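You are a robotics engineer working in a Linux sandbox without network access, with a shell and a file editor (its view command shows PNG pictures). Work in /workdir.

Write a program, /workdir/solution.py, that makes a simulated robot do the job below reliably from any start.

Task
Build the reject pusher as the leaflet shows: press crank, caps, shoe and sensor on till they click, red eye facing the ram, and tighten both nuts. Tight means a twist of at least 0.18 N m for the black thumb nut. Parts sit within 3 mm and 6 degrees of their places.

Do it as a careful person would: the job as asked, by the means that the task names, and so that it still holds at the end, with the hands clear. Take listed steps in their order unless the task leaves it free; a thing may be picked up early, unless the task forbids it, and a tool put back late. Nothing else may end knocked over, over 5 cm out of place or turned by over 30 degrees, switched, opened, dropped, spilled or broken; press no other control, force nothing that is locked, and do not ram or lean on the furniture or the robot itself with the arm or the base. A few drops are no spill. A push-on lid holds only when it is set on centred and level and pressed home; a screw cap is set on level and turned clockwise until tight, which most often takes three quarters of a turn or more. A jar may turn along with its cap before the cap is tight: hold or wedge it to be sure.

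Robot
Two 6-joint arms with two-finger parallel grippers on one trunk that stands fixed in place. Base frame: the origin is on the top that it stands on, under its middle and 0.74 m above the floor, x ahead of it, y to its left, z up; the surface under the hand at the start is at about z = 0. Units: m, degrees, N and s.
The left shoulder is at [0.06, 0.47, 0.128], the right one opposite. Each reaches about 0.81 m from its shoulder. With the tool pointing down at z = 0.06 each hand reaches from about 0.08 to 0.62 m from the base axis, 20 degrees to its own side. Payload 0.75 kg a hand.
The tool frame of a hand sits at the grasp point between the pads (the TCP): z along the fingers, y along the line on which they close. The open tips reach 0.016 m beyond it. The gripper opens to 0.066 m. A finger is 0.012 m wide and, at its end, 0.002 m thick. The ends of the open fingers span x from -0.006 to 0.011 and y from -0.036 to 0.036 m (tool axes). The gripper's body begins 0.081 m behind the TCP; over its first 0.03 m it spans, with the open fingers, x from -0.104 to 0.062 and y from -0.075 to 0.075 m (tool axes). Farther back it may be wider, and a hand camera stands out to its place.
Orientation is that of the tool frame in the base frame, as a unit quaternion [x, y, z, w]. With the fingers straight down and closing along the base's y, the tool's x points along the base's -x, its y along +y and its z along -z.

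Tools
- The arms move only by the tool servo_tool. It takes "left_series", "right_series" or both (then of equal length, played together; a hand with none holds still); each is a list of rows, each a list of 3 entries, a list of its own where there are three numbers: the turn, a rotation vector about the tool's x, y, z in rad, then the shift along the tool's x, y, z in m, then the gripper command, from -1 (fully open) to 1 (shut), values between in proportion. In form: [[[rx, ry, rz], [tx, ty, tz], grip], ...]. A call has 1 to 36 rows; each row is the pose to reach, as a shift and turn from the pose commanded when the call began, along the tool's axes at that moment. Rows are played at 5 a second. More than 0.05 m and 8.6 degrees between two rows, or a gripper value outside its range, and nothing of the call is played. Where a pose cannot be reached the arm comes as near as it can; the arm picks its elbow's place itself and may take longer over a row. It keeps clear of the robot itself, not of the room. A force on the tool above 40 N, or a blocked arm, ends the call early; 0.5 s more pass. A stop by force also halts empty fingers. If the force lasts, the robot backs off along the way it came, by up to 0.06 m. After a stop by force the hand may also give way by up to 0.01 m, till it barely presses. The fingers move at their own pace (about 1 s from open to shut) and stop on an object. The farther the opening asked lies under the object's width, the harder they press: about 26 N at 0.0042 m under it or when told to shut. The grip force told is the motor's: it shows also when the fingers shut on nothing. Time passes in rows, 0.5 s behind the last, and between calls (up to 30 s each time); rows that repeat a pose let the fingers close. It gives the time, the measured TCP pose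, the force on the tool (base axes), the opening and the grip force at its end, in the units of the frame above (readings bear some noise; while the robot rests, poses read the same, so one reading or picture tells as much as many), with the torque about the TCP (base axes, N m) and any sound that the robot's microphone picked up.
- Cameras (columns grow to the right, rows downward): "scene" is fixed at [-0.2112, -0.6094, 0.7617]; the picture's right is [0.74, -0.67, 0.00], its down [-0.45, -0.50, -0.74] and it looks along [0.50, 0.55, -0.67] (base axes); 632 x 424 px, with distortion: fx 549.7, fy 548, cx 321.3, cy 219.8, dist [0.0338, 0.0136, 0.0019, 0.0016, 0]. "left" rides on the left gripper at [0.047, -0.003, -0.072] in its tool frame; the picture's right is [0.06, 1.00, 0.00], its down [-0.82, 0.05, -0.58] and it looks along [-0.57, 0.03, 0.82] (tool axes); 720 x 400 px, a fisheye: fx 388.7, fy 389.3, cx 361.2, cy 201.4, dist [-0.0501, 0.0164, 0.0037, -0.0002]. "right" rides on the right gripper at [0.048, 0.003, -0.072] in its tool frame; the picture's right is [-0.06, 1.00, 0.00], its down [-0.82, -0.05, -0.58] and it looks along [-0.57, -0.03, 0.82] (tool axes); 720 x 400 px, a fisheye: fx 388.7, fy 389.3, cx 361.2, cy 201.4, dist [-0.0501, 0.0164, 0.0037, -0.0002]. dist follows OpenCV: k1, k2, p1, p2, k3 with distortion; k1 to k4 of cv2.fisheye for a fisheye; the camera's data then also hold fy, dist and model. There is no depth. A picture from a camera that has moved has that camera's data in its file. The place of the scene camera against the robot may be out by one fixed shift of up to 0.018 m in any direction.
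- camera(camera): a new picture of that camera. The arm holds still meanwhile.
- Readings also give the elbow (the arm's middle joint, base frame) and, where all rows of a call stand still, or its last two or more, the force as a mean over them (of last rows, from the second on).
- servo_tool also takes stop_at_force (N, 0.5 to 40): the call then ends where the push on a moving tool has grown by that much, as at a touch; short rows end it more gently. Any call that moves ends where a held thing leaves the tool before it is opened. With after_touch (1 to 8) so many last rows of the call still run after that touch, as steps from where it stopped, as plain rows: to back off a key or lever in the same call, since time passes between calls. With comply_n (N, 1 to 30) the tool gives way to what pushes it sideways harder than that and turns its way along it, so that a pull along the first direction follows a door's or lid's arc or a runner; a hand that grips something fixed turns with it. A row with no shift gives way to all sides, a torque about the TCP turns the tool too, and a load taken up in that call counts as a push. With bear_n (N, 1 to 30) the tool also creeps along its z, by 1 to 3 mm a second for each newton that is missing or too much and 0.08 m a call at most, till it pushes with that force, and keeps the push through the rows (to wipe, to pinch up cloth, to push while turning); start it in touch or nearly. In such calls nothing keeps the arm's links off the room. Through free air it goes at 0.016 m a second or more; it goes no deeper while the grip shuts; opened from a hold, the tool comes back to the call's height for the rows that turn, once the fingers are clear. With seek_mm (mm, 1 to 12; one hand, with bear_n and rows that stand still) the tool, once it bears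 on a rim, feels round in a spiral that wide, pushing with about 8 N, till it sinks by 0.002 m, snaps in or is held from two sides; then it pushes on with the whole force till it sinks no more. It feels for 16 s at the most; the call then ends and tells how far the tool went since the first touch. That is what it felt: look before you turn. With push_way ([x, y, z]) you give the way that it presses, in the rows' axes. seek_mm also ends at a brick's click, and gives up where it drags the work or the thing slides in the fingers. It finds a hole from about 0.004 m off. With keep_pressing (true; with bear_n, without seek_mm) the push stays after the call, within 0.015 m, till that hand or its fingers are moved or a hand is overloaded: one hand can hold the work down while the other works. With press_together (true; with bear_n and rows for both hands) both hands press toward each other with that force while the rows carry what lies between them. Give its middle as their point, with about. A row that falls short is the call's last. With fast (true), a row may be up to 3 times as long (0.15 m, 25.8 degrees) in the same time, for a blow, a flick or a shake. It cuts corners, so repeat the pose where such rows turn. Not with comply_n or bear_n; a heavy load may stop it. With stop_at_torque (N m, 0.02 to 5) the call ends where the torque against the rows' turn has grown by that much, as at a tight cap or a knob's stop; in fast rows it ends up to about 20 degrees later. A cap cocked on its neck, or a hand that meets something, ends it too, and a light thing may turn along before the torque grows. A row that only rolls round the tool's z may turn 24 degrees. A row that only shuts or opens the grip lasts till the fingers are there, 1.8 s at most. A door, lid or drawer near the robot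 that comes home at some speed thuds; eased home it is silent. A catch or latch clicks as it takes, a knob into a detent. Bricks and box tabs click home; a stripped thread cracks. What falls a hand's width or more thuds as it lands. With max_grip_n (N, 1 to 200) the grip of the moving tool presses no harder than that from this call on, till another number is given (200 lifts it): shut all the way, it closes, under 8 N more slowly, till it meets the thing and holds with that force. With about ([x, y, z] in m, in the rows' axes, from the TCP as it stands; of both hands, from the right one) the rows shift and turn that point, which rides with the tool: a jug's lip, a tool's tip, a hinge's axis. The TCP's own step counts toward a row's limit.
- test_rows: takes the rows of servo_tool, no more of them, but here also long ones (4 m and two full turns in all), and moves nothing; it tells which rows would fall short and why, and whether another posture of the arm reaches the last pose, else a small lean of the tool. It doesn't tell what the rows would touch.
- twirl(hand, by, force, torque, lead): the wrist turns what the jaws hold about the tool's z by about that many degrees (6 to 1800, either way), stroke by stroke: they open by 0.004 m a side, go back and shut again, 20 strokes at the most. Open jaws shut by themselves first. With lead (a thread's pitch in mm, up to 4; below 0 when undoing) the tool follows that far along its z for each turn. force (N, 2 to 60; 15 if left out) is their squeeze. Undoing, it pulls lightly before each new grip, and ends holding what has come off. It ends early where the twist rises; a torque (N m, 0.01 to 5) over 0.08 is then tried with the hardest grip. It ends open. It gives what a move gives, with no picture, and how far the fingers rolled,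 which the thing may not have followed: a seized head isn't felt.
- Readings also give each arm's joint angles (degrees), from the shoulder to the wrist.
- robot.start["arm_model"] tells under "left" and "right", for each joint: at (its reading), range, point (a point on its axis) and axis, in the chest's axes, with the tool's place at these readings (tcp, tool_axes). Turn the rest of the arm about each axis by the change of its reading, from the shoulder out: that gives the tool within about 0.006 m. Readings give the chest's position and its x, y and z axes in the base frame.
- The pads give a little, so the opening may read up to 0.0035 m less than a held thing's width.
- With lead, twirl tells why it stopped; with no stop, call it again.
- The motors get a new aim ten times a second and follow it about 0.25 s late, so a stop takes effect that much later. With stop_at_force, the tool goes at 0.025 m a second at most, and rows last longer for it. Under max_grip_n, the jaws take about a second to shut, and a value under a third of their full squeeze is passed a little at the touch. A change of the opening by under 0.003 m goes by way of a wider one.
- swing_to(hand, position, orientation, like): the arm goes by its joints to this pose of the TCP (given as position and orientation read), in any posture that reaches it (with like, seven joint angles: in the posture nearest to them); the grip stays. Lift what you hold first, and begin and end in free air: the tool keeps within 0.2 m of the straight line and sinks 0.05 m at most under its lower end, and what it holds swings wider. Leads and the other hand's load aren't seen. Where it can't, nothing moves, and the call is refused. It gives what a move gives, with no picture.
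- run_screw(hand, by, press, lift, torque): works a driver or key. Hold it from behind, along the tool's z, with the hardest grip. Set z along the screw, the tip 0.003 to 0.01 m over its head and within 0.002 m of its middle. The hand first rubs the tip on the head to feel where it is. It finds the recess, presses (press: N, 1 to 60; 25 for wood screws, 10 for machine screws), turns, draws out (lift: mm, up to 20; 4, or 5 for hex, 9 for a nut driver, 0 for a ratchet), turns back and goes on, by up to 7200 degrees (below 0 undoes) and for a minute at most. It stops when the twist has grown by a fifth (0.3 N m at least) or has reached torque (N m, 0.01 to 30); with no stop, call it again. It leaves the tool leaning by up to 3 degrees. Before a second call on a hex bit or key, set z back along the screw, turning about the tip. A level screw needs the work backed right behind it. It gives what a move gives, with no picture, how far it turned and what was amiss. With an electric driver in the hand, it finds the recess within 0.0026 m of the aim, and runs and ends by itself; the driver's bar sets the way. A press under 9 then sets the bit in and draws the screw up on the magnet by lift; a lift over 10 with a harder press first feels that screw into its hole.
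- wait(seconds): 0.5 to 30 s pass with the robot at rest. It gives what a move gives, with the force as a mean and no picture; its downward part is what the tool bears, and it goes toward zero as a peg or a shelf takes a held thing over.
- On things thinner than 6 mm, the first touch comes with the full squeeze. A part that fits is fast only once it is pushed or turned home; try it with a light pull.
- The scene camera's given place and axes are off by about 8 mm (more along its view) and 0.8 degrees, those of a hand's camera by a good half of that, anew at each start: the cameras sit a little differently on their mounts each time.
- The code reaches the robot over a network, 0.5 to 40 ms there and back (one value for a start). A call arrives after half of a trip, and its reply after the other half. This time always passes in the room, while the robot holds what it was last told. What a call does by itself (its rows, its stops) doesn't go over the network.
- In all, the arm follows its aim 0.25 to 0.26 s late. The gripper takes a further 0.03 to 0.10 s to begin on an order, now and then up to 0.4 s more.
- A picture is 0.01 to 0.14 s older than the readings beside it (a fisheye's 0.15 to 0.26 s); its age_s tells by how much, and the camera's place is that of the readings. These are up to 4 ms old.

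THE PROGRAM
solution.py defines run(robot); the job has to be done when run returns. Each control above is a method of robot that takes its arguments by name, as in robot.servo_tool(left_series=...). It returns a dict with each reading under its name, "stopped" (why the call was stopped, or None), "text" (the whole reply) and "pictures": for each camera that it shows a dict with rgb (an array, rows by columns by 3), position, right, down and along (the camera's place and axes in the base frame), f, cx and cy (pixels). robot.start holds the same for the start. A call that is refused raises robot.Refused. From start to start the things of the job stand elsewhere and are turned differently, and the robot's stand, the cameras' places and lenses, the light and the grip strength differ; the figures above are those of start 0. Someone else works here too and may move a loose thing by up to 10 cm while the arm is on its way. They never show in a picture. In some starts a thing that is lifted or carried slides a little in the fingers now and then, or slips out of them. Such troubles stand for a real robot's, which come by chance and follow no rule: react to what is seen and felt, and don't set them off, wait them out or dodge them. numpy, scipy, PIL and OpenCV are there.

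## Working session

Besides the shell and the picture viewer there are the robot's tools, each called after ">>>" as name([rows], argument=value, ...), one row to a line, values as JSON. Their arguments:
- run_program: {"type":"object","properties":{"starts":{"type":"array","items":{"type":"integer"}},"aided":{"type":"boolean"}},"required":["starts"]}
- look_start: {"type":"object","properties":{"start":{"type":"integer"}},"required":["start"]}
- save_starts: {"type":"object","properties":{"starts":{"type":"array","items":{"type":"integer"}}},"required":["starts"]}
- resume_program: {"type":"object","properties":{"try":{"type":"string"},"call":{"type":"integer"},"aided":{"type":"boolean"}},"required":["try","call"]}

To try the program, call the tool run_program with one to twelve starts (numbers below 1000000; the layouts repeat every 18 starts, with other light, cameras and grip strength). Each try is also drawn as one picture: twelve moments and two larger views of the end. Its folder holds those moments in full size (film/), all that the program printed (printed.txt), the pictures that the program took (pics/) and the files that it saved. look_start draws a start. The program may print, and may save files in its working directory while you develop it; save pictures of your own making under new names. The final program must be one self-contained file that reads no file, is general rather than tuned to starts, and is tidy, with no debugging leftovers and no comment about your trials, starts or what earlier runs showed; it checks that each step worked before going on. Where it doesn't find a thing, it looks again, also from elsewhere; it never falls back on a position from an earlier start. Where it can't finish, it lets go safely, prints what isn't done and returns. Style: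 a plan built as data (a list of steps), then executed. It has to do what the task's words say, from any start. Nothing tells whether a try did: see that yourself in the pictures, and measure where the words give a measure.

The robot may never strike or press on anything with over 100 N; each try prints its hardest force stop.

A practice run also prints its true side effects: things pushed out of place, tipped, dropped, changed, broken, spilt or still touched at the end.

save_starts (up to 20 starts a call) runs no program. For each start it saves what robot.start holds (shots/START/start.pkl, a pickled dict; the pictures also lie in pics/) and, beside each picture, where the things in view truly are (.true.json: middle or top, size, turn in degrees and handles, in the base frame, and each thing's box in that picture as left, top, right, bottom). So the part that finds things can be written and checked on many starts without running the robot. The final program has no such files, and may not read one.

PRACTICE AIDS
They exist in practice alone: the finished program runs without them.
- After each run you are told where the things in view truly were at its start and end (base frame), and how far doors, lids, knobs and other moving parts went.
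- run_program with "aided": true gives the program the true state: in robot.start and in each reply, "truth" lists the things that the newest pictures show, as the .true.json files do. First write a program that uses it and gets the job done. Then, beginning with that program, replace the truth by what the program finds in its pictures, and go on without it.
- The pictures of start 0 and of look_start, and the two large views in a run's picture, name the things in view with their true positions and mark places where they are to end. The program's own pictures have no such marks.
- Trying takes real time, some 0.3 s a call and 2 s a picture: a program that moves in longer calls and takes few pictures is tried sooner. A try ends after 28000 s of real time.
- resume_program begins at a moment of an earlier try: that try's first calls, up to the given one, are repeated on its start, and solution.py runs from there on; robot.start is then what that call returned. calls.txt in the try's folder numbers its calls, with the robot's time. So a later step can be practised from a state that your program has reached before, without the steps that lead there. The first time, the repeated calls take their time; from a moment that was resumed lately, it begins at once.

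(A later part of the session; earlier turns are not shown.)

View /workdir/v/a.png

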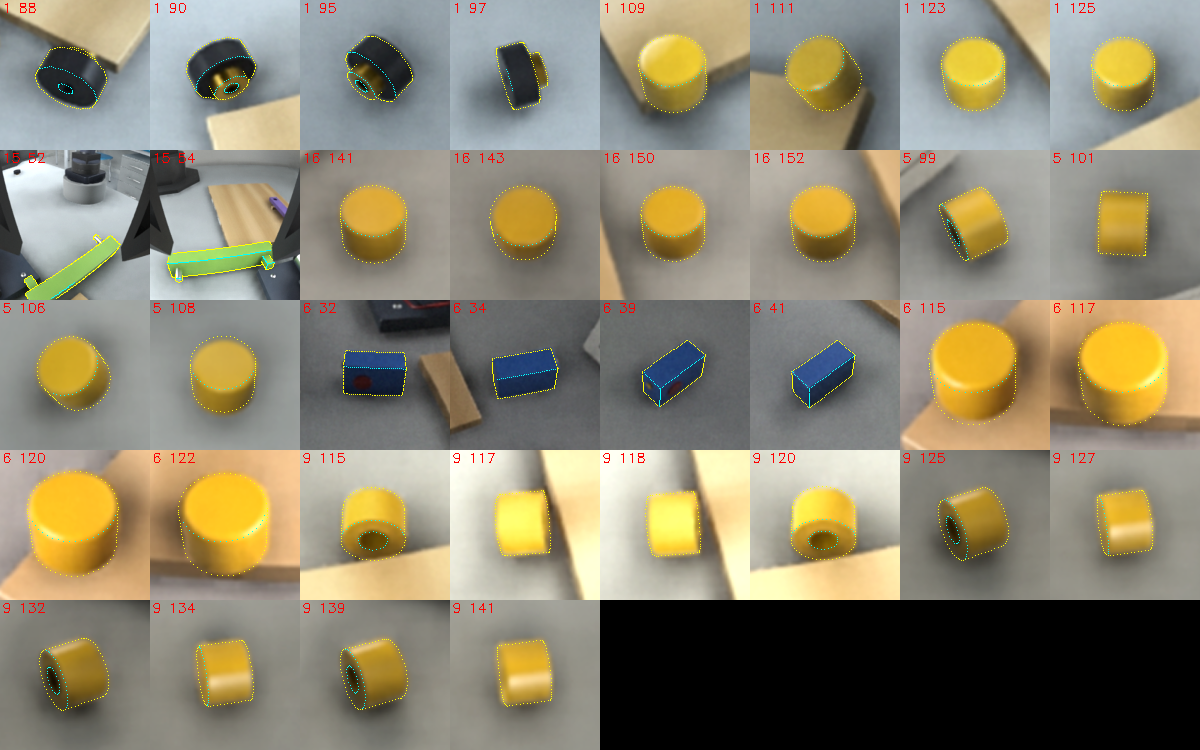

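```bash
cd /workdir && wc -l src/*.py && cat src/10_head.py src/20_shapes.py src/30_models.py src/35_parts.py
```

```text
   95 src/10_head.py
  120 src/20_shapes.py
   93 src/30_models.py
   76 src/35_parts.py
  265 src/40_view.py
  153 src/45_find.py
  229 src/50_arm.py
  173 src/60_plan.py
  181 src/70_bench.py
  192 src/80_work.py
   88 src/90_plan.py
 1665 total
"""Builds the reject pusher as its leaflet shows.

The hand cameras find the base and the parts by fitting edge models of them. Each part is
picked up (stood up or passed to the other hand first where need be), lined up with its seat
by sight, pressed or screwed home, and checked. PLAN, near the end, lists the steps.
Lengths are in metres and angles in radians, except in the drawings of the parts (mm).
"""
import re
from collections import Counter
from dataclasses import dataclass, field
from functools import cache, cached_property, lru_cache
from itertools import combinations, pairwise, product

import cv2
import numpy as np
from numpy.linalg import norm
from scipy.linalg import block_diag
from scipy.optimize import least_squares
from scipy.spatial.transform import Rotation

MM = 0.001
DEG = np.pi / 180
X, Y, Z = np.eye(3)


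class Setback(Exception):
    """A step went wrong, and may be tried again."""


# ---------------------------------------------------------------- poses (4 x 4 matrices)

def pose(axes=np.eye(3), origin=(0, 0, 0)):
    result = np.eye(4)
    result[:3, :3], result[:3, 3] = axes, origin
    return result


def shift(vector):
    return pose(origin=vector)


def turn(vector):
    return pose(cv2.Rodrigues(np.asarray(vector, float))[0])


def inverse(p):
    return pose(p[:3, :3].T, -p[:3, :3].T @ p[:3, 3])


def carry(p, points):
    return np.asarray(points) @ p[:3, :3].T + p[:3, 3]


def twist(six):
    """The pose of a rotation vector followed by a position."""
    return shift(six[3:]) @ turn(six[:3])


def untwist(p):
    return np.r_[Rotation.from_matrix(p[:3, :3]).as_rotvec(), p[:3, 3]]


def unit(v):
    return v / (norm(v, axis=-1, keepdims=True) + 1e-12)


def turned(p, vector, about=None):
    """p turned about one of the outer frame's directions, through its origin or a given point."""
    about = p[:3, 3] if about is None else about
    return shift(about) @ turn(vector) @ shift(-about) @ p


def swing(a, b):
    """The shortest rotation vector that takes direction a to direction b."""
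    axis = np.cross(a, b)
    return unit(axis) * np.arctan2(norm(axis), np.dot(a, b))


def between(a, b):
    """The angle between two directions."""
    return norm(swing(a, b)) if np.dot(unit(a), unit(b)) > -0.999 else np.pi


def heading(v):
    return np.arctan2(v[1], v[0])


def wrap(angle):
    return (angle + np.pi) % (2 * np.pi) - np.pi


def ramp(value, zero, one):
    return np.clip((value - zero) / (one - zero), 0, 1)


# ---------------------------------------------------------------- edge models

def circle(x, y, radius, corners=32):
    angles = np.arange(corners) * 2 * np.pi / corners
    return np.c_[x + radius * np.cos(angles), y + radius * np.sin(angles)]


def oblong(x0, x1, y0, y1):
    (x0, x1), (y0, y1) = sorted([x0, x1]), sorted([y0, y1])
    return np.array([[x0, y0], [x1, y0], [x1, y1], [x0, y1]], float)


def ring(outline, height):
    return np.c_[outline, np.full(len(outline), height)]


@dataclass
class Prism:
    """An anticlockwise outline raised from one height to another (mm)."""
    outline: np.ndarray
    low: float
    high: float
    paint: str
    holes: tuple = ()
    top: np.ndarray = None  # the upper outline, where it tapers
    pieces: tuple = ()      # its convex pieces, where the outline is not convex
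    bevel: float = 0.0      # the radius to which its square edges are rounded
    foot: bool = True       # whether its lower rim shows as an edge
    crown: bool = True      # whether its upper rim does

    def walls(self, outline, stride=1):
        """The lower and the upper corners, and the normal of the wall that follows each."""
        lower = ring(outline, self.low)[::stride]
        upper = ring(outline if self.top is None else self.top, self.high)[::stride]
        return lower, upper, unit(np.cross(np.roll(lower, -1, 0) - lower, upper - lower))

    def edges(self, spacing):
        """Rows of point, direction, the normals of both faces, and whether the edge is rounded."""
        rows = []

        def add(a, b, first, second, rounded=False):
            count = max(1, int(norm(b - a) / spacing + 0.43))
            for share in (np.arange(count) + 0.5) / count:
                rows.append(np.r_[(a + share * (b - a)) * MM, unit(b - a), first, second, rounded])

        lower, upper, normals = self.walls(self.outline)
        for k in range(len(lower)):
            add(lower[k], upper[k], normals[k - 1], normals[k], len(lower) > 8)
            if self.crown:
                add(upper[k - 1], upper[k], normals[k - 1], Z)
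            if self.foot:
                add(lower[k - 1], lower[k], normals[k - 1], -Z)
        for hole in self.holes:
            lower, upper = ring(hole, self.low), ring(hole, self.high)
            for k in range(len(hole)):
                if self.crown:
                    add(upper[k - 1], upper[k], Z, Z)
                if self.foot:
                    add(lower[k], lower[k - 1], -Z, -Z)
        return np.array(rows)

    def hulls(self):
        """Each convex piece as planes (normal, distance)."""
        for piece in self.pieces or [self.outline]:
            lower, _, normals = self.walls(piece, max(1, len(piece) // 16))
            walls = np.c_[normals, np.sum(lower * normals, 1) * MM]
            yield np.vstack([walls, [0, 0, 1, self.high * MM], [0, 0, -1, -self.low * MM]])


@dataclass
class Mark:
    """A round patch unlike the face around it, which tells how a part lies (mm)."""
    centre: tuple
    normal: np.ndarray
    radii: tuple  # of a circle on the patch and of one around it


class Shape:
    """A rigid thing made of prisms. Its rests are the directions in it that may point up."""

    def __init__(self, *prisms, spacing=2.0, marks=(), rests=(Z,)):
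        self.prisms, self.marks, self.rests = prisms, marks, rests
        self.paint = prisms[0].paint
        rows = [prism.edges(spacing) for prism in prisms]
        self.paints = np.concatenate([[p.paint] * len(r) for p, r in zip(prisms, rows)])
        self.owners = np.concatenate([[k] * len(r) for k, r in enumerate(rows)])
        rows = np.vstack(rows)
        self.points, self.ways, self.first, self.second = np.split(rows[:, :12], 4, 1)
        self.rounded = rows[:, 12] > 0
        self.rims = np.all(self.first == self.second, 1)
        square = np.abs(np.sum(self.first * self.second, 1)) < 0.1
        self.bevels = np.array([prism.bevel * MM for prism in prisms])[self.owners] * square
        hulls = [hull for prism in prisms for hull in prism.hulls()]
        self.planes = np.vstack(hulls)
        self.starts = np.cumsum([0] + [len(hull) for hull in hulls[:-1]])
        self.least, self.most = self.points.min(0), self.points.max(0)
        self.middle = (self.least + self.most) / 2
        self.radius = norm(self.points - self.middle, axis=1).max()

    def laid(self, up, yaw, foot):
        """Its pose with that direction up and its middle over a point at the height of its foot."""
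        at = turn(Z * yaw) @ turn(swing(up + 1e-9 * X, Z))
        return shift(foot - np.r_[carry(at, self.middle)[:2], carry(at, self.points)[:, 2].min()]) @ at

    def hides(self, eye, points):
        """Which points lie behind the shape as seen from the eye (all in its own frame)."""
        rays = points - eye
        room = self.planes[:, 3] - 0.1 * MM - self.planes[:, :3] @ eye
        rate = rays @ self.planes[:, :3].T + 1e-12
        at = room / rate
        enter = np.maximum.reduceat(np.where(rate < 0, at, 0), self.starts, 1)
        leave = np.minimum.reduceat(np.where(rate > 0, at, np.inf), self.starts, 1)
        return np.any((enter < leave) & (enter < 1), 1)

    def gap(self, points):
        """About how far the points lie outside the shape (in its own frame)."""
        outside = points @ self.planes[:, :3].T - self.planes[:, 3]
        return np.maximum.reduceat(outside, self.starts, 1).min(1)


# ---------------------------------------------------------------- drawings (mm)

def dee(x, radius, flat):
    return np.maximum(circle(x, 0, radius, 16), [-np.inf, -flat])


def pin(x, y, low, high):
    """A bright pin, whose lower half mirrors what it stands on."""
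    outline = circle(x, y, 3.8, 24)
    return (Prism(outline, low, low + 7, 'mirror', foot=False, crown=False),
            Prism(outline, low + 7, high, 'grey', foot=False, bevel=0.7))


def cheek(x0, x1, y0, y1, high):
    """A white block beside the ram, with a lead-in on its inner side."""
    outline = oblong(x0, x1, y0, y1)
    return (Prism(outline, 14, high - 2.5, 'white', crown=False),
            Prism(outline, high - 2.5, high, 'white', top=oblong(x0, x1, y0 + np.sign(y0) * 1.8, y1), foot=False))


BASE = Shape(
    Prism(oblong(-140, 140, -60, 60), 3.5, 14, 'plate', bevel=1),
    Prism(oblong(-27.6, 100.25, -12.35, 12.35), 14, 27.9, 'white'),
    Prism(oblong(-105.95, -60.15, -16, 16), 14, 35.2, 'steel', bevel=1.5),
    Prism(dee(-75, 3.85, 2.7), 35.2, 47.2, 'steel', foot=False),
    Prism(oblong(-33.2, -6.55, 30.9, 51.4), 14, 26.25, 'black', holes=(oblong(-30.2, -9.55, 33.9, 48.4),)),
    *[prism for side in (-1, 1) for prism in (
        *cheek(-7.85, 8.25, 12.7 * side, 20.1 * side, 39.1),
        *cheek(47.3, 77.45, 12.7 * side, 45.15 * side, 48.6),
        Prism(circle(62.45, 31.05 * side, 2.9, 16), 48.6, 66.7, 'steel', foot=False))],
    spacing=2.5)
ANY_TILT = [X * np.sin(tilt) + Z * np.cos(tilt) for tilt in np.linspace(0, np.pi, 7)]
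SENSOR = Shape(Prism(oblong(-10, 10, -7, 7), 0, 31.8, 'blue', bevel=1),
               spacing=1, rests=(Z, X, -X, Y, -Y, -Z),
               marks=(Mark((5, 0, 32.6), Z, (0.7, 3.6)), Mark((0, -7.5, 22), -Y, (2, 7))))
CRANK = Shape(Prism(circle(0, 0, 30, 128), 0, 12, 'pink', holes=(dee(0, 4.1, 2.6),)),
              *pin(0, 18, 12, 28),
              spacing=1.5, rests=(Z, -Y, unit(0.3 * Y - Z)), marks=(Mark((0, 18, 23), Z, (2, 9)),))
RAM = Shape(Prism(oblong(-67, 67, -12.05, 12.05), 0, 19.8, 'green', bevel=1.1),
            *pin(-55, 0, 20, 36),
            Prism(oblong(49.1, 59.1, -5, 5), 19.8, 35.9, 'green', bevel=1, foot=False),
            spacing=1.2, rests=(Z, Y, -Y), marks=(Mark((-55, 0, 30), Z, (2, 9)),))
BRIDGE = Shape(Prism(oblong(-15.05, 15.05, -45, 45), 0, 10, 'white', bevel=0.5,
                     holes=(circle(0, -31, 3.5), circle(0, 31, 3.5))),
               spacing=1.2, rests=(Z, X), marks=(Mark((0, -31, 10), Z, (1.5, 7)), Mark((0, 31, 10), Z, (1.5, 7))))
NUT = Shape(Prism(circle(0, 0, 13, 12), 5.1, 15.2, 'black', holes=(circle(0, 0, 3.1, 12),)),
            Prism(circle(0, 0, 7.3, 12), 0, 5.1, 'steel', holes=(circle(0, 0, 3.1, 12),), crown=False),
            spacing=1, rests=ANY_TILT, marks=(Mark((0, 0, 0), -Z, (5.2, 10)),))
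LINK = Shape(Prism(oblong(-50, 50, -9, 9), 0, 8, 'purple', bevel=0.5,
                   holes=(circle(-40, 0, 4.5), circle(40, 0, 4.5))),
             spacing=1.2, rests=(Z, Y))
CAP = Shape(Prism(circle(0, 0, 9, 48), 0, 12.4, 'yellow', holes=(circle(0, 0, 4.1, 24),), crown=False),
            Prism(circle(0, 0, 9, 48), 12, 13, 'yellow', bevel=0.7, foot=False),
            spacing=1, rests=ANY_TILT, marks=(Mark((0, 0, 0), -Z, (2, 6.5)),))
SHOE_OUTLINE = np.array([(-19, -26), (19, -26), (19, -21), (4.15, 0), (19, 21), (19, 26), (-19, 26)])
SHOE = Shape(Prism(SHOE_OUTLINE, 0, 20, 'pink', holes=(oblong(-12.25, -1.75, -5.25, 5.25),),
                   pieces=(SHOE_OUTLINE[:4], SHOE_OUTLINE[3:], oblong(-19, 4.15, -26, 26))),
             spacing=1.2, rests=(Z, X, -X, Y))
BOARD = Shape(Prism(oblong(-105, 105, -85, 85), 0, 8, 'wood', foot=False), spacing=5)
MOTOR = Shape(Prism(oblong(-138, -105, -12.5, 12.5), 14, 38, 'steel'), spacing=4)
MAST = Shape(Prism(circle(0, 0, 52, 16), 0, 45, 'steel'), Prism(circle(0, 0, 42, 16), 45, 110, 'black'),
             Prism(circle(0, 0, 25, 16), 110, 400, 'blue'), spacing=15)
ARM_FOOT = Shape(Prism(circle(0, 0, 105, 16), 0, 20, 'black'), Prism(circle(0, 0, 76, 16), 20, 160, 'black'),
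                 spacing=15)


def leaflet(width):
    sides = -width / 2, width / 2
    return Shape(Prism(oblong(-3, 193, *sides), 0, 270, 'white', top=oblong(122, 145, *sides)), spacing=10)


@cache
def fingers(gap):
    """The tapering ends of both fingers in the tool frame, at an opening in mm."""
    return Shape(*[Prism(oblong(-18.2, 17.7, side * (gap / 2 + 4.65), side * (gap / 2 + 23)), -30.8, 15.8, 'black',
                         top=oblong(-1.3, 8.7, side * gap / 2, side * (gap / 2 + 1.6)), foot=False)
                   for side in (-1, 1)], spacing=1.5)


@cache
def knuckles(gap):
    return Shape(*[Prism(oblong(-wide, wide, side * (gap / 2 + 4.65), side * (gap / 2 + 24)), low, high, 'black',
                         top=oblong(-slim, slim, side * (gap / 2 + 4.65), side * (gap / 2 + 24)))
                   for side in (-1, 1) for wide, slim, low, high in ((27, 20, -40, -30.8), (27, 27, -81, -40))],
                 spacing=6)


PALM = Shape(Prism(oblong(-27, 27, -75, 75), -111, -81, 'black'),
             Prism(oblong(27, 62, -12, 12), -90, -72, 'black', top=oblong(27, 52, -12, 12)),
             Prism(oblong(-108, -27, -28, 28), -140, -83, 'black', top=oblong(-100, -27, -28, 28)),
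             Prism(oblong(-38, 38, -38, 38), -240, -111, 'black'), spacing=12)


# ---------------------------------------------------------------- the parts and their seats

PAD = np.array([3.5, 0, 12]) * MM  # the point of the tool that takes hold, near the fingertips
ALL_ROUND = range(0, 360, 15)
LEANS = [0] + [side * lean for lean in (15, 30, 37, 45, 53, 60, 75, 90) for side in (-1, 1)]


@dataclass
class Pinch:
    """A place to take a part: a point (mm), the headings of the hand (degrees) and the width (mm)."""
    point: tuple
    headings: tuple
    width: float
    spare: bool = False  # good only for moving the part to a better spot


@dataclass
class Grip:
    at: np.ndarray  # the tool in the part's frame
    width: float
    lean: float
    spare: bool
    cost: float


@dataclass(eq=False)
class Part:
    name: str
    shape: Shape
    seat: np.ndarray              # its pose on the base when mounted
    entry: float                  # how far above the seat it first meets its pins or walls
    pinches: tuple
    twins: tuple = (0,)           # the turns (degrees) that leave it the same
    holes: tuple = ((0, 0, 0),)   # its points that have to be lined up (mm)
    carriers: tuple = ()          # the part that each hole goes on, unless that is the base
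    turns: bool = False           # whether it is held on its axis, to be turned

    @cached_property
    def grips(self):
        pad = PAD * [not self.turns, 1, 1]
        return [Grip(shift(np.array(pinch.point) * MM + Z * rise * MM) @ turn(Z * way * DEG) @ turn(Y * lean * DEG)
                     @ DOWN @ shift(-(PAD if lean else pad)), pinch.width * MM, abs(lean) * DEG,
                     pinch.spare or abs(lean) > (0 if self.turns else 30), 0.3 * rise + 0.25 * rank)
                for rank, pinch in enumerate(self.pinches)
                for way, lean, rise in product(pinch.headings, LEANS, (0, 2.5))]


def seat(x, y, z, yaw=0.0):
    return shift(np.array([x, y, z]) * MM) @ turn(Z * yaw * DEG)


ALONG, ACROSS = (0, 180), (90, 270)
PARTS = {part.name: part for part in (
    Part('sensor', SENSOR, seat(-19.9, 41.15, 18), 8.2 * MM,
         (Pinch((0, 0, 22), ALONG, 14.5), Pinch((0, 0, 22), ACROSS, 20)), holes=((-10, 0, 0), (10, 0, 0))),
    Part('crank', CRANK, seat(-75, 0, 36), 11.2 * MM,
         (Pinch((0, 0, 6.5), ALL_ROUND, 60), Pinch((0, 18, 19), ALL_ROUND[::2], 8, spare=True))),
    Part('ram', RAM, seat(57.95, 0, 28), 20.5 * MM,
         (Pinch((-30, 0, 10), ALONG, 24), Pinch((0, 0, 10), ALONG, 24, spare=True),
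          Pinch((35, 0, 10), ALONG, 24, spare=True), Pinch((54.1, 0, 29), ACROSS, 10, spare=True),
          Pinch((-55, 0, 29), ACROSS, 8, spare=True)), holes=((-55, 0, 0), (10, 0, 0))),
    Part('bridge', BRIDGE, seat(62.45, 0, 48.5), 18.1 * MM,
         (Pinch((0, 0, 6.5), ACROSS, 30), Pinch((0, -25, 6.5), ACROSS, 30, spare=True),
          Pinch((0, 25, 6.5), ACROSS, 30, spare=True)), ALONG, ((0, -31, 0), (0, 31, 0))),
    *[Part(name, NUT, seat(62.45, y, 58.4), 8.2 * MM, (Pinch((0, 0, 9), ALL_ROUND, 25.5),), ALL_ROUND[::2], turns=True)
      for name, y in (('first nut', 31.05), ('second nut', -31.05))],
    Part('link', LINK, seat(-36.03, 9, 48, -13), 16 * MM,
         (Pinch((0, 0, 5), ALONG, 18),), ALONG, ((-40, 0, 0), (40, 0, 0)), ('crank', 'ram')),
    *[Part(f'{carrier} cap', CAP, seat(x, y, 56.5), 7.5 * MM, (Pinch((0, 0, 7), ALL_ROUND, 18),), ALL_ROUND[::2],
           carriers=(carrier,))
      for carrier, x, y in (('crank', -75, 18), ('ram', 2.95, 0))],
    Part('shoe', SHOE, seat(119.05, 0, 48), 16 * MM,
         (Pinch((-7, 0, 11), ALONG, 52), Pinch((-5.5, 0, 11), ACROSS, 27, spare=True)),
         holes=((-7, 0, 0),), carriers=('ram',)))}
```

```bash
cd /workdir && cat src/40_view.py src/45_find.py
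```

```text
# ---------------------------------------------------------------- pictures

HUES = {'pink': 350, 'green': 88, 'blue': 217, 'purple': 266, 'wood': 38}


def likeness(rgb, paint):
    """How much the colours look like a paint; a step of 1 is a plain border."""
    red, green, blue = rgb[..., 0], rgb[..., 1], rgb[..., 2]
    top = np.maximum(np.maximum(red, green), blue) + 12
    if paint in HUES:
        a, b = (red - (green + blue) / 2) / top, (green - blue) * 0.866 / top
        c, s = float(np.cos(HUES[paint] * DEG)), float(np.sin(HUES[paint] * DEG))
        return np.clip((a * c + b * s - 1.3 * np.abs(b * c - a * s)) * 3, 0, 2)
    if paint == 'yellow':
        return np.clip((np.minimum(red, green) - blue - 0.7 * np.abs(0.9 * red - green)) / top * 4 - 0.8,
                       -0.8, 2)
    if paint == 'grey':
        return 3 * (np.minimum(np.minimum(red, green), blue) + 12) / top
    light = np.log(red + green + blue + 30) * 3
    return light if paint == 'white' else -light


class View:
    """A picture with its lens, the camera's pose, and the pixels that the fingers block."""

    def __init__(self, picture, place, gains=1.0):
        self.rgb = cv2.GaussianBlur(picture['rgb'], (0, 0), 0.8)
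        self.gains = np.float32(gains)
        self.size = np.array(self.rgb.shape[1::-1])
        self.focal = np.array([picture['f'], picture['fy']])
        self.centre = np.array([picture['cx'], picture['cy']])
        self.lens = picture['dist']
        self.place = place
        self.blocked = np.zeros(self.rgb.shape[:2], bool)

    def bend(self, angle):
        k, square = self.lens, angle * angle
        return angle * (1 + square * (k[0] + square * (k[1] + square * (k[2] + square * k[3]))))

    def pixels(self, points):
        """Where points of the camera's frame show."""
        off = np.hypot(points[..., 0], points[..., 1]) + 1e-12
        scale = self.bend(np.minimum(np.arctan2(off, points[..., 2]), 1.6)) / off
        return points[..., :2] * scale[..., None] * self.focal + self.centre

    def rays(self, pixels):
        """The directions of pixels in the camera's frame."""
        flat = (np.asarray(pixels, float) - self.centre) / self.focal
        bent = norm(flat, axis=-1, keepdims=True) + 1e-12
        angles = np.linspace(0, 1.6, 400)
        angle = np.interp(bent, self.bend(angles), angles)
        return np.concatenate([flat / bent * np.sin(angle), np.cos(angle)], -1)

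    def project(self, points):
        return self.pixels(carry(inverse(self.place), points))

    def ground(self, pixels, height):
        """Where the rays of pixels come down to a height."""
        rays = self.rays(pixels) @ self.place[:3, :3].T
        return self.place[:3, 3] + rays * (height - self.place[2, 3]) / np.minimum(rays[..., 2:], -0.02)

    def block(self, solids):
        """Leaves out the pixels that these solids cover."""
        coarse = np.dstack(np.meshgrid(*[np.arange(1.5, size, 4) for size in self.size]))
        ends = carry(self.place, self.rays(coarse.reshape(-1, 2)))
        covered = np.any([shape.hides(carry(inverse(at), self.place[:3, 3]), carry(inverse(at), ends))
                          for shape, at in solids], 0)
        covered = cv2.resize(covered.reshape(coarse.shape[:2]).astype(np.float32), self.size)
        self.blocked |= cv2.dilate(covered, np.ones((7, 7))) > 0.4

    def shows(self, pixels, margin=3):
        inside = np.all((pixels >= margin) & (pixels < self.size - 1 - margin), -1)
        at = np.clip(np.rint(pixels).astype(int), 0, self.size - 1)
        return inside & ~self.blocked[at[..., 1], at[..., 0]]

    def colours(self, pixels):
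        return sample(self.rgb, pixels) * self.gains


@lru_cache(maxsize=8)
def slopes(view, paint):
    """The way in which the likeness to a paint rises at each pixel; plain borders all count alike."""
    like = cv2.GaussianBlur(likeness(view.rgb * view.gains, paint), (0, 0), 1.0)
    slope = np.dstack(np.gradient(like)[::-1])
    slope *= ~view.blocked[..., None] / (norm(slope, axis=2, keepdims=True) + 0.12)
    return np.pad(cv2.GaussianBlur(slope, (0, 0), 1.2)[1:-1, 1:-1], ((1, 1), (1, 1), (0, 0)))


def sample(image, pixels):
    if not len(pixels):
        return np.zeros(pixels.shape[:2] + image.shape[2:], np.float32)
    return cv2.remap(image, pixels.astype(np.float32), None, cv2.INTER_LINEAR,
                     borderMode=cv2.BORDER_REPLICATE)


# ---------------------------------------------------------------- fitting models to pictures

class Trace:
    """The edge points of a shape at a pose that one view should show."""

    def __init__(self, shape, at, view, others=()):
        self.view, self.lens_from_world = view, inverse(view.place)
        seen_as = self.lens_from_world @ at
        eye = inverse(seen_as)[:3, 3]
        toward = unit(eye - shape.points)
        first, second = np.sum(toward * shape.first, 1), np.sum(toward * shape.second, 1)
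        outline = (first > 0) != (second > 0)
        crease = ~shape.rounded & (np.minimum(first, second) > 0.12)
        chosen = np.flatnonzero((outline | crease) & (shape.paints != 'mirror'))
        chosen = chosen[~shape.hides(eye, shape.points[chosen])]
        self.whole = len(chosen)
        chosen = chosen[view.shows(view.pixels(carry(seen_as, shape.points[chosen])))]
        for other, other_at in others:
            into = inverse(other_at) @ at
            chosen = chosen[~other.hides(carry(into, eye), carry(into, shape.points[chosen]))]
        self.chosen, self.paints = chosen, shape.paints[chosen]
        self.outline, self.rims = outline[chosen], shape.rims[chosen]
        corner = shape.first[chosen] + shape.second[chosen]
        grazed = unit(np.cross(toward[chosen], shape.ways[chosen]))
        grazed = np.where(self.outline[:, None], grazed * np.sign(np.sum(grazed * corner, 1))[:, None], unit(corner))
        self.points = shape.points[chosen] + shape.bevels[chosen, None] * (grazed - corner)
        self.pixels = view.pixels(carry(seen_as, self.points))

        def image_of(ways):
            return view.pixels(carry(seen_as, self.points + 0.1 * MM * ways[chosen])) - self.pixels

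        self.along = unit(image_of(shape.ways))
        self.out = self.along[:, ::-1] * [1, -1]
        inward = self.outline & (np.sum(self.out * image_of(shape.first + shape.second), 1) < 0)
        self.out[inward] *= -1

    def search(self, reach):
        """Finds up to four borders across each point: their offsets and their strengths."""
        steps = np.arange(-reach - 3, reach + 4)
        line = self.pixels[:, None] + steps[:, None] * self.out[:, None]
        colours = sum(self.view.colours(line + side * self.along[:, None]) for side in (-1.5, 0, 1.5)) / 3
        slope = norm(colours[:, 2:] - colours[:, :-2], axis=2)
        before, here, after = slope[:, 1:-3], slope[:, 2:-2], slope[:, 3:-1]
        strength = here ** 2 / (here ** 2 + (7 + 0.04 * colours[:, 3:-3].mean(2)) ** 2)
        for paint in set(self.paints) - {'steel'}:
            rows = self.paints == paint
            like = likeness(colours[rows], paint)
            inner, outer = (like[:, :-6] + like[:, 1:-5]) / 2, (like[:, 6:] + like[:, 5:-1]) / 2
            if paint in HUES or paint == 'yellow':
                border = ramp(inner - outer, 0.05, 0.4) * ramp(inner, 0.1, 0.4)
                fold = ramp(np.minimum(inner, outer), 0.15, 0.5)
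            else:
                border = np.maximum(ramp(inner - outer, 0, 0.3), 0.25)
                fold = ramp(np.abs(inner - outer), 4, 1.5)
            darker = ramp((colours[rows, 1:-5] - colours[rows, 5:-1]).sum(2), 0, 20)
            strength[rows] *= np.where(self.rims[rows, None], darker,
                                       np.where(self.outline[rows, None], border, 0.7 * fold))
        strength *= (here >= before) & (here > after)
        exact = steps[3:-3] + np.clip((before - after) / np.minimum(2 * (before + after - 2 * here), -1e-6), -.5, .5)
        best = np.argsort(-strength, 1)[:, :4]
        self.offsets = np.take_along_axis(exact, best, 1)
        self.strengths = np.take_along_axis(strength, best, 1)
        return self

    def compare(self, at, width):
        """For the shape at another pose: each point's miss (pixels), weight and Jacobian."""
        seen_as = self.lens_from_world @ at
        probes = carry(seen_as, self.points[:, None] + np.vstack([np.zeros(3), np.eye(3) * 1e-5]))
        across = np.sum((self.view.pixels(probes) - self.pixels[:, None]) * self.out[:, None], 2)
        pull = (across[:, 1:] - across[:, :1]) / 1e-5
        misses = self.offsets - across[:, :1]
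        weights = self.strengths / (1 + (misses / width) ** 2) ** 2
        rows, best = np.arange(len(pull)), weights.argmax(1)
        return misses[rows, best], weights[rows, best], np.c_[np.cross(self.points, pull), pull]


@dataclass
class Fit:
    at: np.ndarray
    score: float = 0.0      # how well the edges in view were met, 0 to 1
    share: float = 0.0      # the share of the edges that was in view
    count: int = 0
    firmness: np.ndarray = field(default_factory=lambda: np.zeros((6, 6)))


def leeway(angle, length, at=pose()):
    """The firmness of a belief in a pose that may be out by these degrees and mm.

    Each is one value, or three along the outer frame's axes.
    """
    axes = block_diag(at[:3, :3], at[:3, :3])
    return axes.T / np.r_[np.ones(3) * angle * DEG, np.ones(3) * length * MM] ** 2 @ axes


def fit(shape, start, views, firmness, reach=8, others=(), belief=None):
    """The pose near start at which the shape's edges meet those of the views best.

    All views but the last may be shifted a little, as the arm's readings are not exact.
    """
    at, belief = start, start if belief is None else belief
    nudges = np.zeros((len(views), 3))
    holds = np.repeat([1 / (0.4 * MM) ** 2] * (len(views) - 1) + [1 / (0.001 * MM) ** 2], 3)
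    for span in [reach] + [r for r in (12, 6) if r < reach * 0.8] + [3]:
        traces = [Trace(shape, at @ shift(nudge), view, others).search(span) for view, nudge in zip(views, nudges)]
        count = sum(len(trace.points) for trace in traces)
        if count < 8:
            return Fit(start)
        for width in np.geomspace(span * 0.7, max(1.2, span * 0.2), 4):
            miss, weight, rate = zip(*[t.compare(at @ shift(nudge), width) for t, nudge in zip(traces, nudges)])
            miss, weight = np.concatenate(miss), np.concatenate(weight)
            rate = np.c_[np.vstack(rate), block_diag(*[rows[:, 3:] for rows in rate])]
            pulled = rate.T * weight / max(1, width * 0.6) ** 2
            step = np.linalg.solve(
                pulled @ rate + block_diag(firmness, np.diag(holds)),
                pulled @ miss + np.r_[firmness @ untwist(inverse(at) @ belief), -holds * nudges.ravel()])
            at, nudges = at @ twist(step[:6]), nudges + step[6:].reshape(-1, 3)
    worth = np.concatenate([np.where(trace.outline | trace.rims, 1, 0.4) for trace in traces])
    return Fit(at, float(np.minimum(weight, worth).sum() / worth.sum()),
               count / sum(trace.whole for trace in traces), count, (pulled @ rate)[:6, :6])


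def slide(shape, guess, view, span, others=()):
    """Slides the outline of a guessed pose over the picture. Gives how well it sits at best, and where."""
    trace = Trace(shape, guess, view, others)
    usable = np.flatnonzero(trace.outline & (trace.paints != 'steel'))
    usable = usable[::len(usable) // 120 + 1]
    if len(usable) < 6:
        return 0.0, guess
    steps = np.arange(-span, span + 1, 2 if span < 20 else 3)
    moves = np.dstack(np.meshgrid(steps, steps)).reshape(-1, 2)
    total = np.zeros(len(moves))
    for paint in set(trace.paints[usable]):
        rows = usable[trace.paints[usable] == paint]
        met = sample(slopes(view, paint), trace.pixels[rows] + moves[:, None])
        total += np.sum(np.maximum(-np.einsum('mpk,pk->mp', met, trace.out[rows]), 0) ** 2, 1)
    middle, eye = trace.pixels[usable].mean(0), view.place[:3, 3]
    rays = view.rays([middle, middle + moves[total.argmax()]]) @ view.place[:3, :3].T
    distance = np.median(norm(carry(guess, trace.points) - eye, axis=1))
    return (total.max() / (len(usable) + 20),
            shift((rays[1] - rays[0]) * distance / 2) @ turned(guess, swing(*rays) / 2, eye))


def hunt(shape, guesses, view, span, firmness, others=(), belief=None):
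    """The best fit that begins within span pixels of one of the guessed poses."""
    found = sorted((slide(shape, guess, view, span, others) for guess in guesses), key=lambda item: -item[0])
    return max((fit(shape, at, [view], firmness, 8, others, belief) for _, at in found[:3]),
               key=lambda result: result.score)


def refit(shape, at, view, firmness, span, others=()):
    """Mends a trusted pose, unless the picture shows plainly that the thing has moved."""
    near = fit(shape, at, [view], firmness, 8, others)
    guesses = [turned(at, Z * angle * DEG) for angle in (0, -8, 8)]
    moved = hunt(shape, guesses, view, span, leeway(3, 3), others)
    return moved if moved.score > near.score + 0.08 else near


def marked(shape, at, views):
    """How surely the shape's marks show where this pose puts them, 0 to 1; a half if none is in view."""
    total, weight = 0.15, 0.3
    for view, mark in product(views, shape.marks):
        face = at @ shift(np.array(mark.centre) * MM) @ turn(swing(Z, mark.normal))
        facing = unit(view.place[:3, 3] - face[:3, 3]) @ at[:3, :3] @ mark.normal
        pixels = view.project(carry(face, [ring(circle(0, 0, radius * MM, 12), 0) for radius in mark.radii]))
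        if facing > 0.3 and view.shows(pixels).all():
            inner, outer = np.log(np.median(view.colours(pixels), 1) + 10)
            total, weight = total + facing * ramp(norm(inner - outer), 0.2, 0.5), weight + facing
    return total / weight


# ---------------------------------------------------------------- finding things on the table

TABLE = np.array([[-0.07, -0.56], [0.62, 0.58]])


def spots(shape, views, count, slop=3 * MM, area=TABLE, floor=4 * MM):
    """The upright poses at which the views together show the shape's upper outline best."""
    prism = shape.prisms[0]
    cell = max(2.5 * MM, slop / 3)
    grid = np.dstack(np.meshgrid(*[np.arange(*span, cell) for span in area.T], indexing='ij'))
    grid = np.dstack([grid, np.full(grid.shape[:2], floor + min(prism.high - 2, 18) * MM)]).astype(np.float32)
    ways = circle(0, 0, 1, 12).astype(np.float32)
    met, seen = np.zeros((*grid.shape[:2], len(ways)), np.float32), np.full(grid.shape[:2], 0.5, np.float32)
    spread = cv2.getStructuringElement(cv2.MORPH_ELLIPSE, (2 * round(slop / cell) + 1,) * 2)
    for view in views:
        pixels = view.project(grid)
        shown = view.shows(pixels) * ramp(norm(grid - view.place[:3, 3], axis=2), 0.7, 0.45).astype(np.float32)
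        slope = np.dstack(np.gradient(likeness(view.colours(pixels), prism.paint)))
        slope /= norm(slope, axis=2, keepdims=True) + 0.1
        met += cv2.dilate(np.maximum(-slope @ ways.T - 0.15, 0) * shown[..., None], spread)
        seen += shown
    met = cv2.GaussianBlur(met / seen[..., None], (0, 0), slop / cell / 2)
    met = np.tanh((met - 0.5 * met.mean(2, keepdims=True)) / 0.2)
    rim = np.flatnonzero((shape.owners == 0) & (np.abs(shape.ways[:, 2]) < 0.5) & ~shape.rims)
    rim = rim[::len(rim) // 48 + 1]
    pad = int(shape.radius / cell) + 2
    rows, columns = seen.shape
    met = np.pad(met.transpose(2, 0, 1), ((0, 0), (pad, pad), (pad, pad)))
    best, yaws, found = np.full(seen.shape, -np.inf), np.zeros(seen.shape), []
    for yaw in np.linspace(0, 2 * np.pi, int(np.clip(shape.radius / MM * 1.2, 16, 90)), endpoint=False):
        cells = np.rint(carry(turn(Z * yaw), shape.points[rim])[:, :2] / cell).astype(int) + pad
        facings = (carry(turn(Z * yaw), shape.first[rim])[:, :2] @ ways.T).argmax(1)
        score = sum(met[way, row:row + rows, column:column + columns] for (row, column), way in zip(cells, facings))
        best, yaws = np.maximum(best, score), np.where(score > best, yaw, yaws)
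    for _ in range(count):
        peak = np.unravel_index(best.argmax(), best.shape)
        found.append(shift([*grid[peak][:2], floor]) @ turn(Z * yaws[peak]))
        best[norm(grid - grid[peak], axis=2) < shape.radius + 4 * MM] = -np.inf
    return found


def on_table(at):
    return shift(at[:3, 3] * [1, 1, 0]) @ turn(Z * heading(at[:3, 0]))


def share_shown(shape, at, view):
    return view.shows(view.project(carry(at, shape.points[::10]))).mean()


def sight_base(at, view):
    """The base in a view whose own place may be out by some centimetres."""
    guesses = [shift(Z * height) @ turned(at, Z * angle * DEG) for angle in range(-10, 11, 5) for height in (-0.012, 0, 0.012)]
    return hunt(BASE, guesses, view, 60, leeway(5, 20))


def find_base(views):
    best = Fit(None, 0.35)
    for spot, angle in product(spots(BASE, views, 3, 15 * MM), (0, np.pi)):
        at = turned(spot, Z * angle)
        for view in sorted(views, key=lambda view: norm(view.place[:3, 3] - at[:3, 3]) - share_shown(BASE, at, view))[:3]:
            found = sight_base(at, view)
            if found.share > 0.5 and found.score > best.score:
                best = found
    if best.at is None:
        raise Setback('the base was not found')
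    return on_table(best.at)


def crossings(first, second, pixels, other_pixels):
    """Where the rays of matched pixels of two views meet, for those that do."""
    a, b = first.rays(pixels) @ first.place[:3, :3].T, second.rays(other_pixels) @ second.place[:3, :3].T
    apart, across = second.place[:3, 3] - first.place[:3, 3], np.cross(a, b)
    depth = np.sum(np.cross(apart, b) * across, 1) / (np.sum(across ** 2, 1) + 1e-12)
    meet = (np.abs(unit(across) @ apart) < 2 * MM) & (norm(across, axis=1) > 0.12)
    return (first.place[:3, 3] + a * depth[:, None])[meet]


def find_leaflet(views):
    """The leaning leaflet as a solid, from points of its print that several views share."""
    sift, features, points = cv2.SIFT_create(contrastThreshold=0.015, sigma=1.2), [], [np.zeros((0, 3))]
    for view in views:
        if view.place[0, 2] > 0:
            keys, looks = sift.detectAndCompute(view.rgb, (~view.blocked).astype(np.uint8))
            if len(keys) > 10:
                features.append((view, np.array([key.pt for key in keys]), looks))
    for (first, pixels, looks), (second, other_pixels, other_looks) in combinations(features, 2):
        pairs = np.array([(a.queryIdx, a.trainIdx) for a, b in cv2.BFMatcher().knnMatch(looks, other_looks, k=2)
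                          if a.distance < 0.75 * b.distance], int).reshape(-1, 2)
        points.append(crossings(first, second, pixels[pairs[:, 0]], other_pixels[pairs[:, 1]]))
    points = np.vstack(points)
    points = points[(points[:, 2] > 0.02) & (points[:, 0] > 0.3) & (norm(points, axis=1) < 0.8)]
    high = points[:, 2] > 0.07
    if high.sum() < 20:
        raise Setback('the leaflet was not found')
    faces = []
    for yaw in np.arange(-45, 46) * DEG:
        ahead, aside, height = carry(turn(-Z * yaw), points).T
        foot = ahead - height * np.tan(27 * DEG)
        middle = np.median(foot[high])
        faces.append((aside[np.abs(foot - middle) < 4 * MM], middle, yaw))
    aside, ahead, yaw = max(faces, key=lambda face: len(face[0]))
    right, left = np.sort(aside)[[1, -2]]
    unseen = max(0.4 - (left - right), 0)
    return leaflet(436 + unseen / MM), turn(Z * yaw) @ shift([ahead, (left + right) / 2, 0])


def triangulate(shape, guess, views, span, others):
    """Shifts a guessed pose to where its outline sits best in all views. Gives how well, and the pose."""
    middle = carry(guess, shape.middle)
    scores, poses = zip(*[slide(shape, guess, view, span, others) for view in views])
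    moves = np.array([carry(at, shape.middle) - middle for at in poses])
    rays = unit(middle + moves - [view.place[:3, 3] for view in views])
    across = np.eye(3) - rays[:, :, None] * rays[:, None]
    move = np.linalg.solve(np.einsum('v,vij->ij', scores, across) + 0.002 * np.eye(3),
                           np.einsum('v,vij,vj->i', scores, across, moves))
    misses = norm(np.einsum('vij,vj->vi', across, moves - move), axis=1)
    return np.mean(scores / (1 + (misses / (6 * MM)) ** 2)), shift(move) @ guess


def level(at, about):
    """The pose with its most upright axis set truly upright."""
    axis = at[:3, np.abs(at[2, :3]).argmax()]
    return turned(at, swing(axis * np.sign(axis[2]), Z), about)


def identify(shape, foot, views, span, others=(), yaw=0.0, rests=None):
    """How the shape lies near a point, as the three nearest views of that point show it."""
    views = [view for view in views if view.shows(view.project(foot + ring(circle(0, 0, 0.004, 4), 0.006))).all()]
    views = sorted(views, key=lambda view: -norm(view.place[:3, 3] - foot))[-3:]
    others = [(other, at) for other, at in others if other.gap(carry(inverse(at), [foot])) < shape.radius + 0.07]
    if not views:
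        return Fit(shift(foot))

    def rated(result):
        upright = ramp(result.at[2, 2], 0.8, 0.95)
        sunk = ramp(carry(result.at, shape.points)[:, 2].min(), -6 * MM, -14 * MM)
        core = carry(result.at, 0.6 * shape.points[::20] + 0.4 * shape.middle)
        inside = ramp(sum(np.mean(other.gap(carry(inverse(at), core)) < 0) for other, at in others), 0.05, 0.4)
        result.score *= ((0.7 + 0.6 * marked(shape, result.at, views)) * (0.9 + 0.1 * upright)
                         * (1 - 0.5 * max(sunk, inside)))
        return result

    found = []
    for up in rests or shape.rests:
        tries = [triangulate(shape, shape.laid(up, yaw + angle, foot), views, span, others)
                 for angle in np.arange(0, 360, 15 if shape.radius < 0.045 else 10) * DEG]
        found += sorted((rated(Fit(at, score)) for score, at in tries), key=lambda result: -result.score)[:3]
    found = sorted(found, key=lambda result: -result.score)[:8]
    best = max((rated(fit(shape, guess.at, views, leeway(8, 8), 8, others)) for guess in found),
               key=lambda result: result.score)
    flat = level(best.at, carry(best.at, shape.middle))
    flat = rated(fit(shape, flat, views, leeway([0.02, 0.02, 8], 8, flat), 6, others))
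    return flat if flat.score > best.score - 0.02 else best
```

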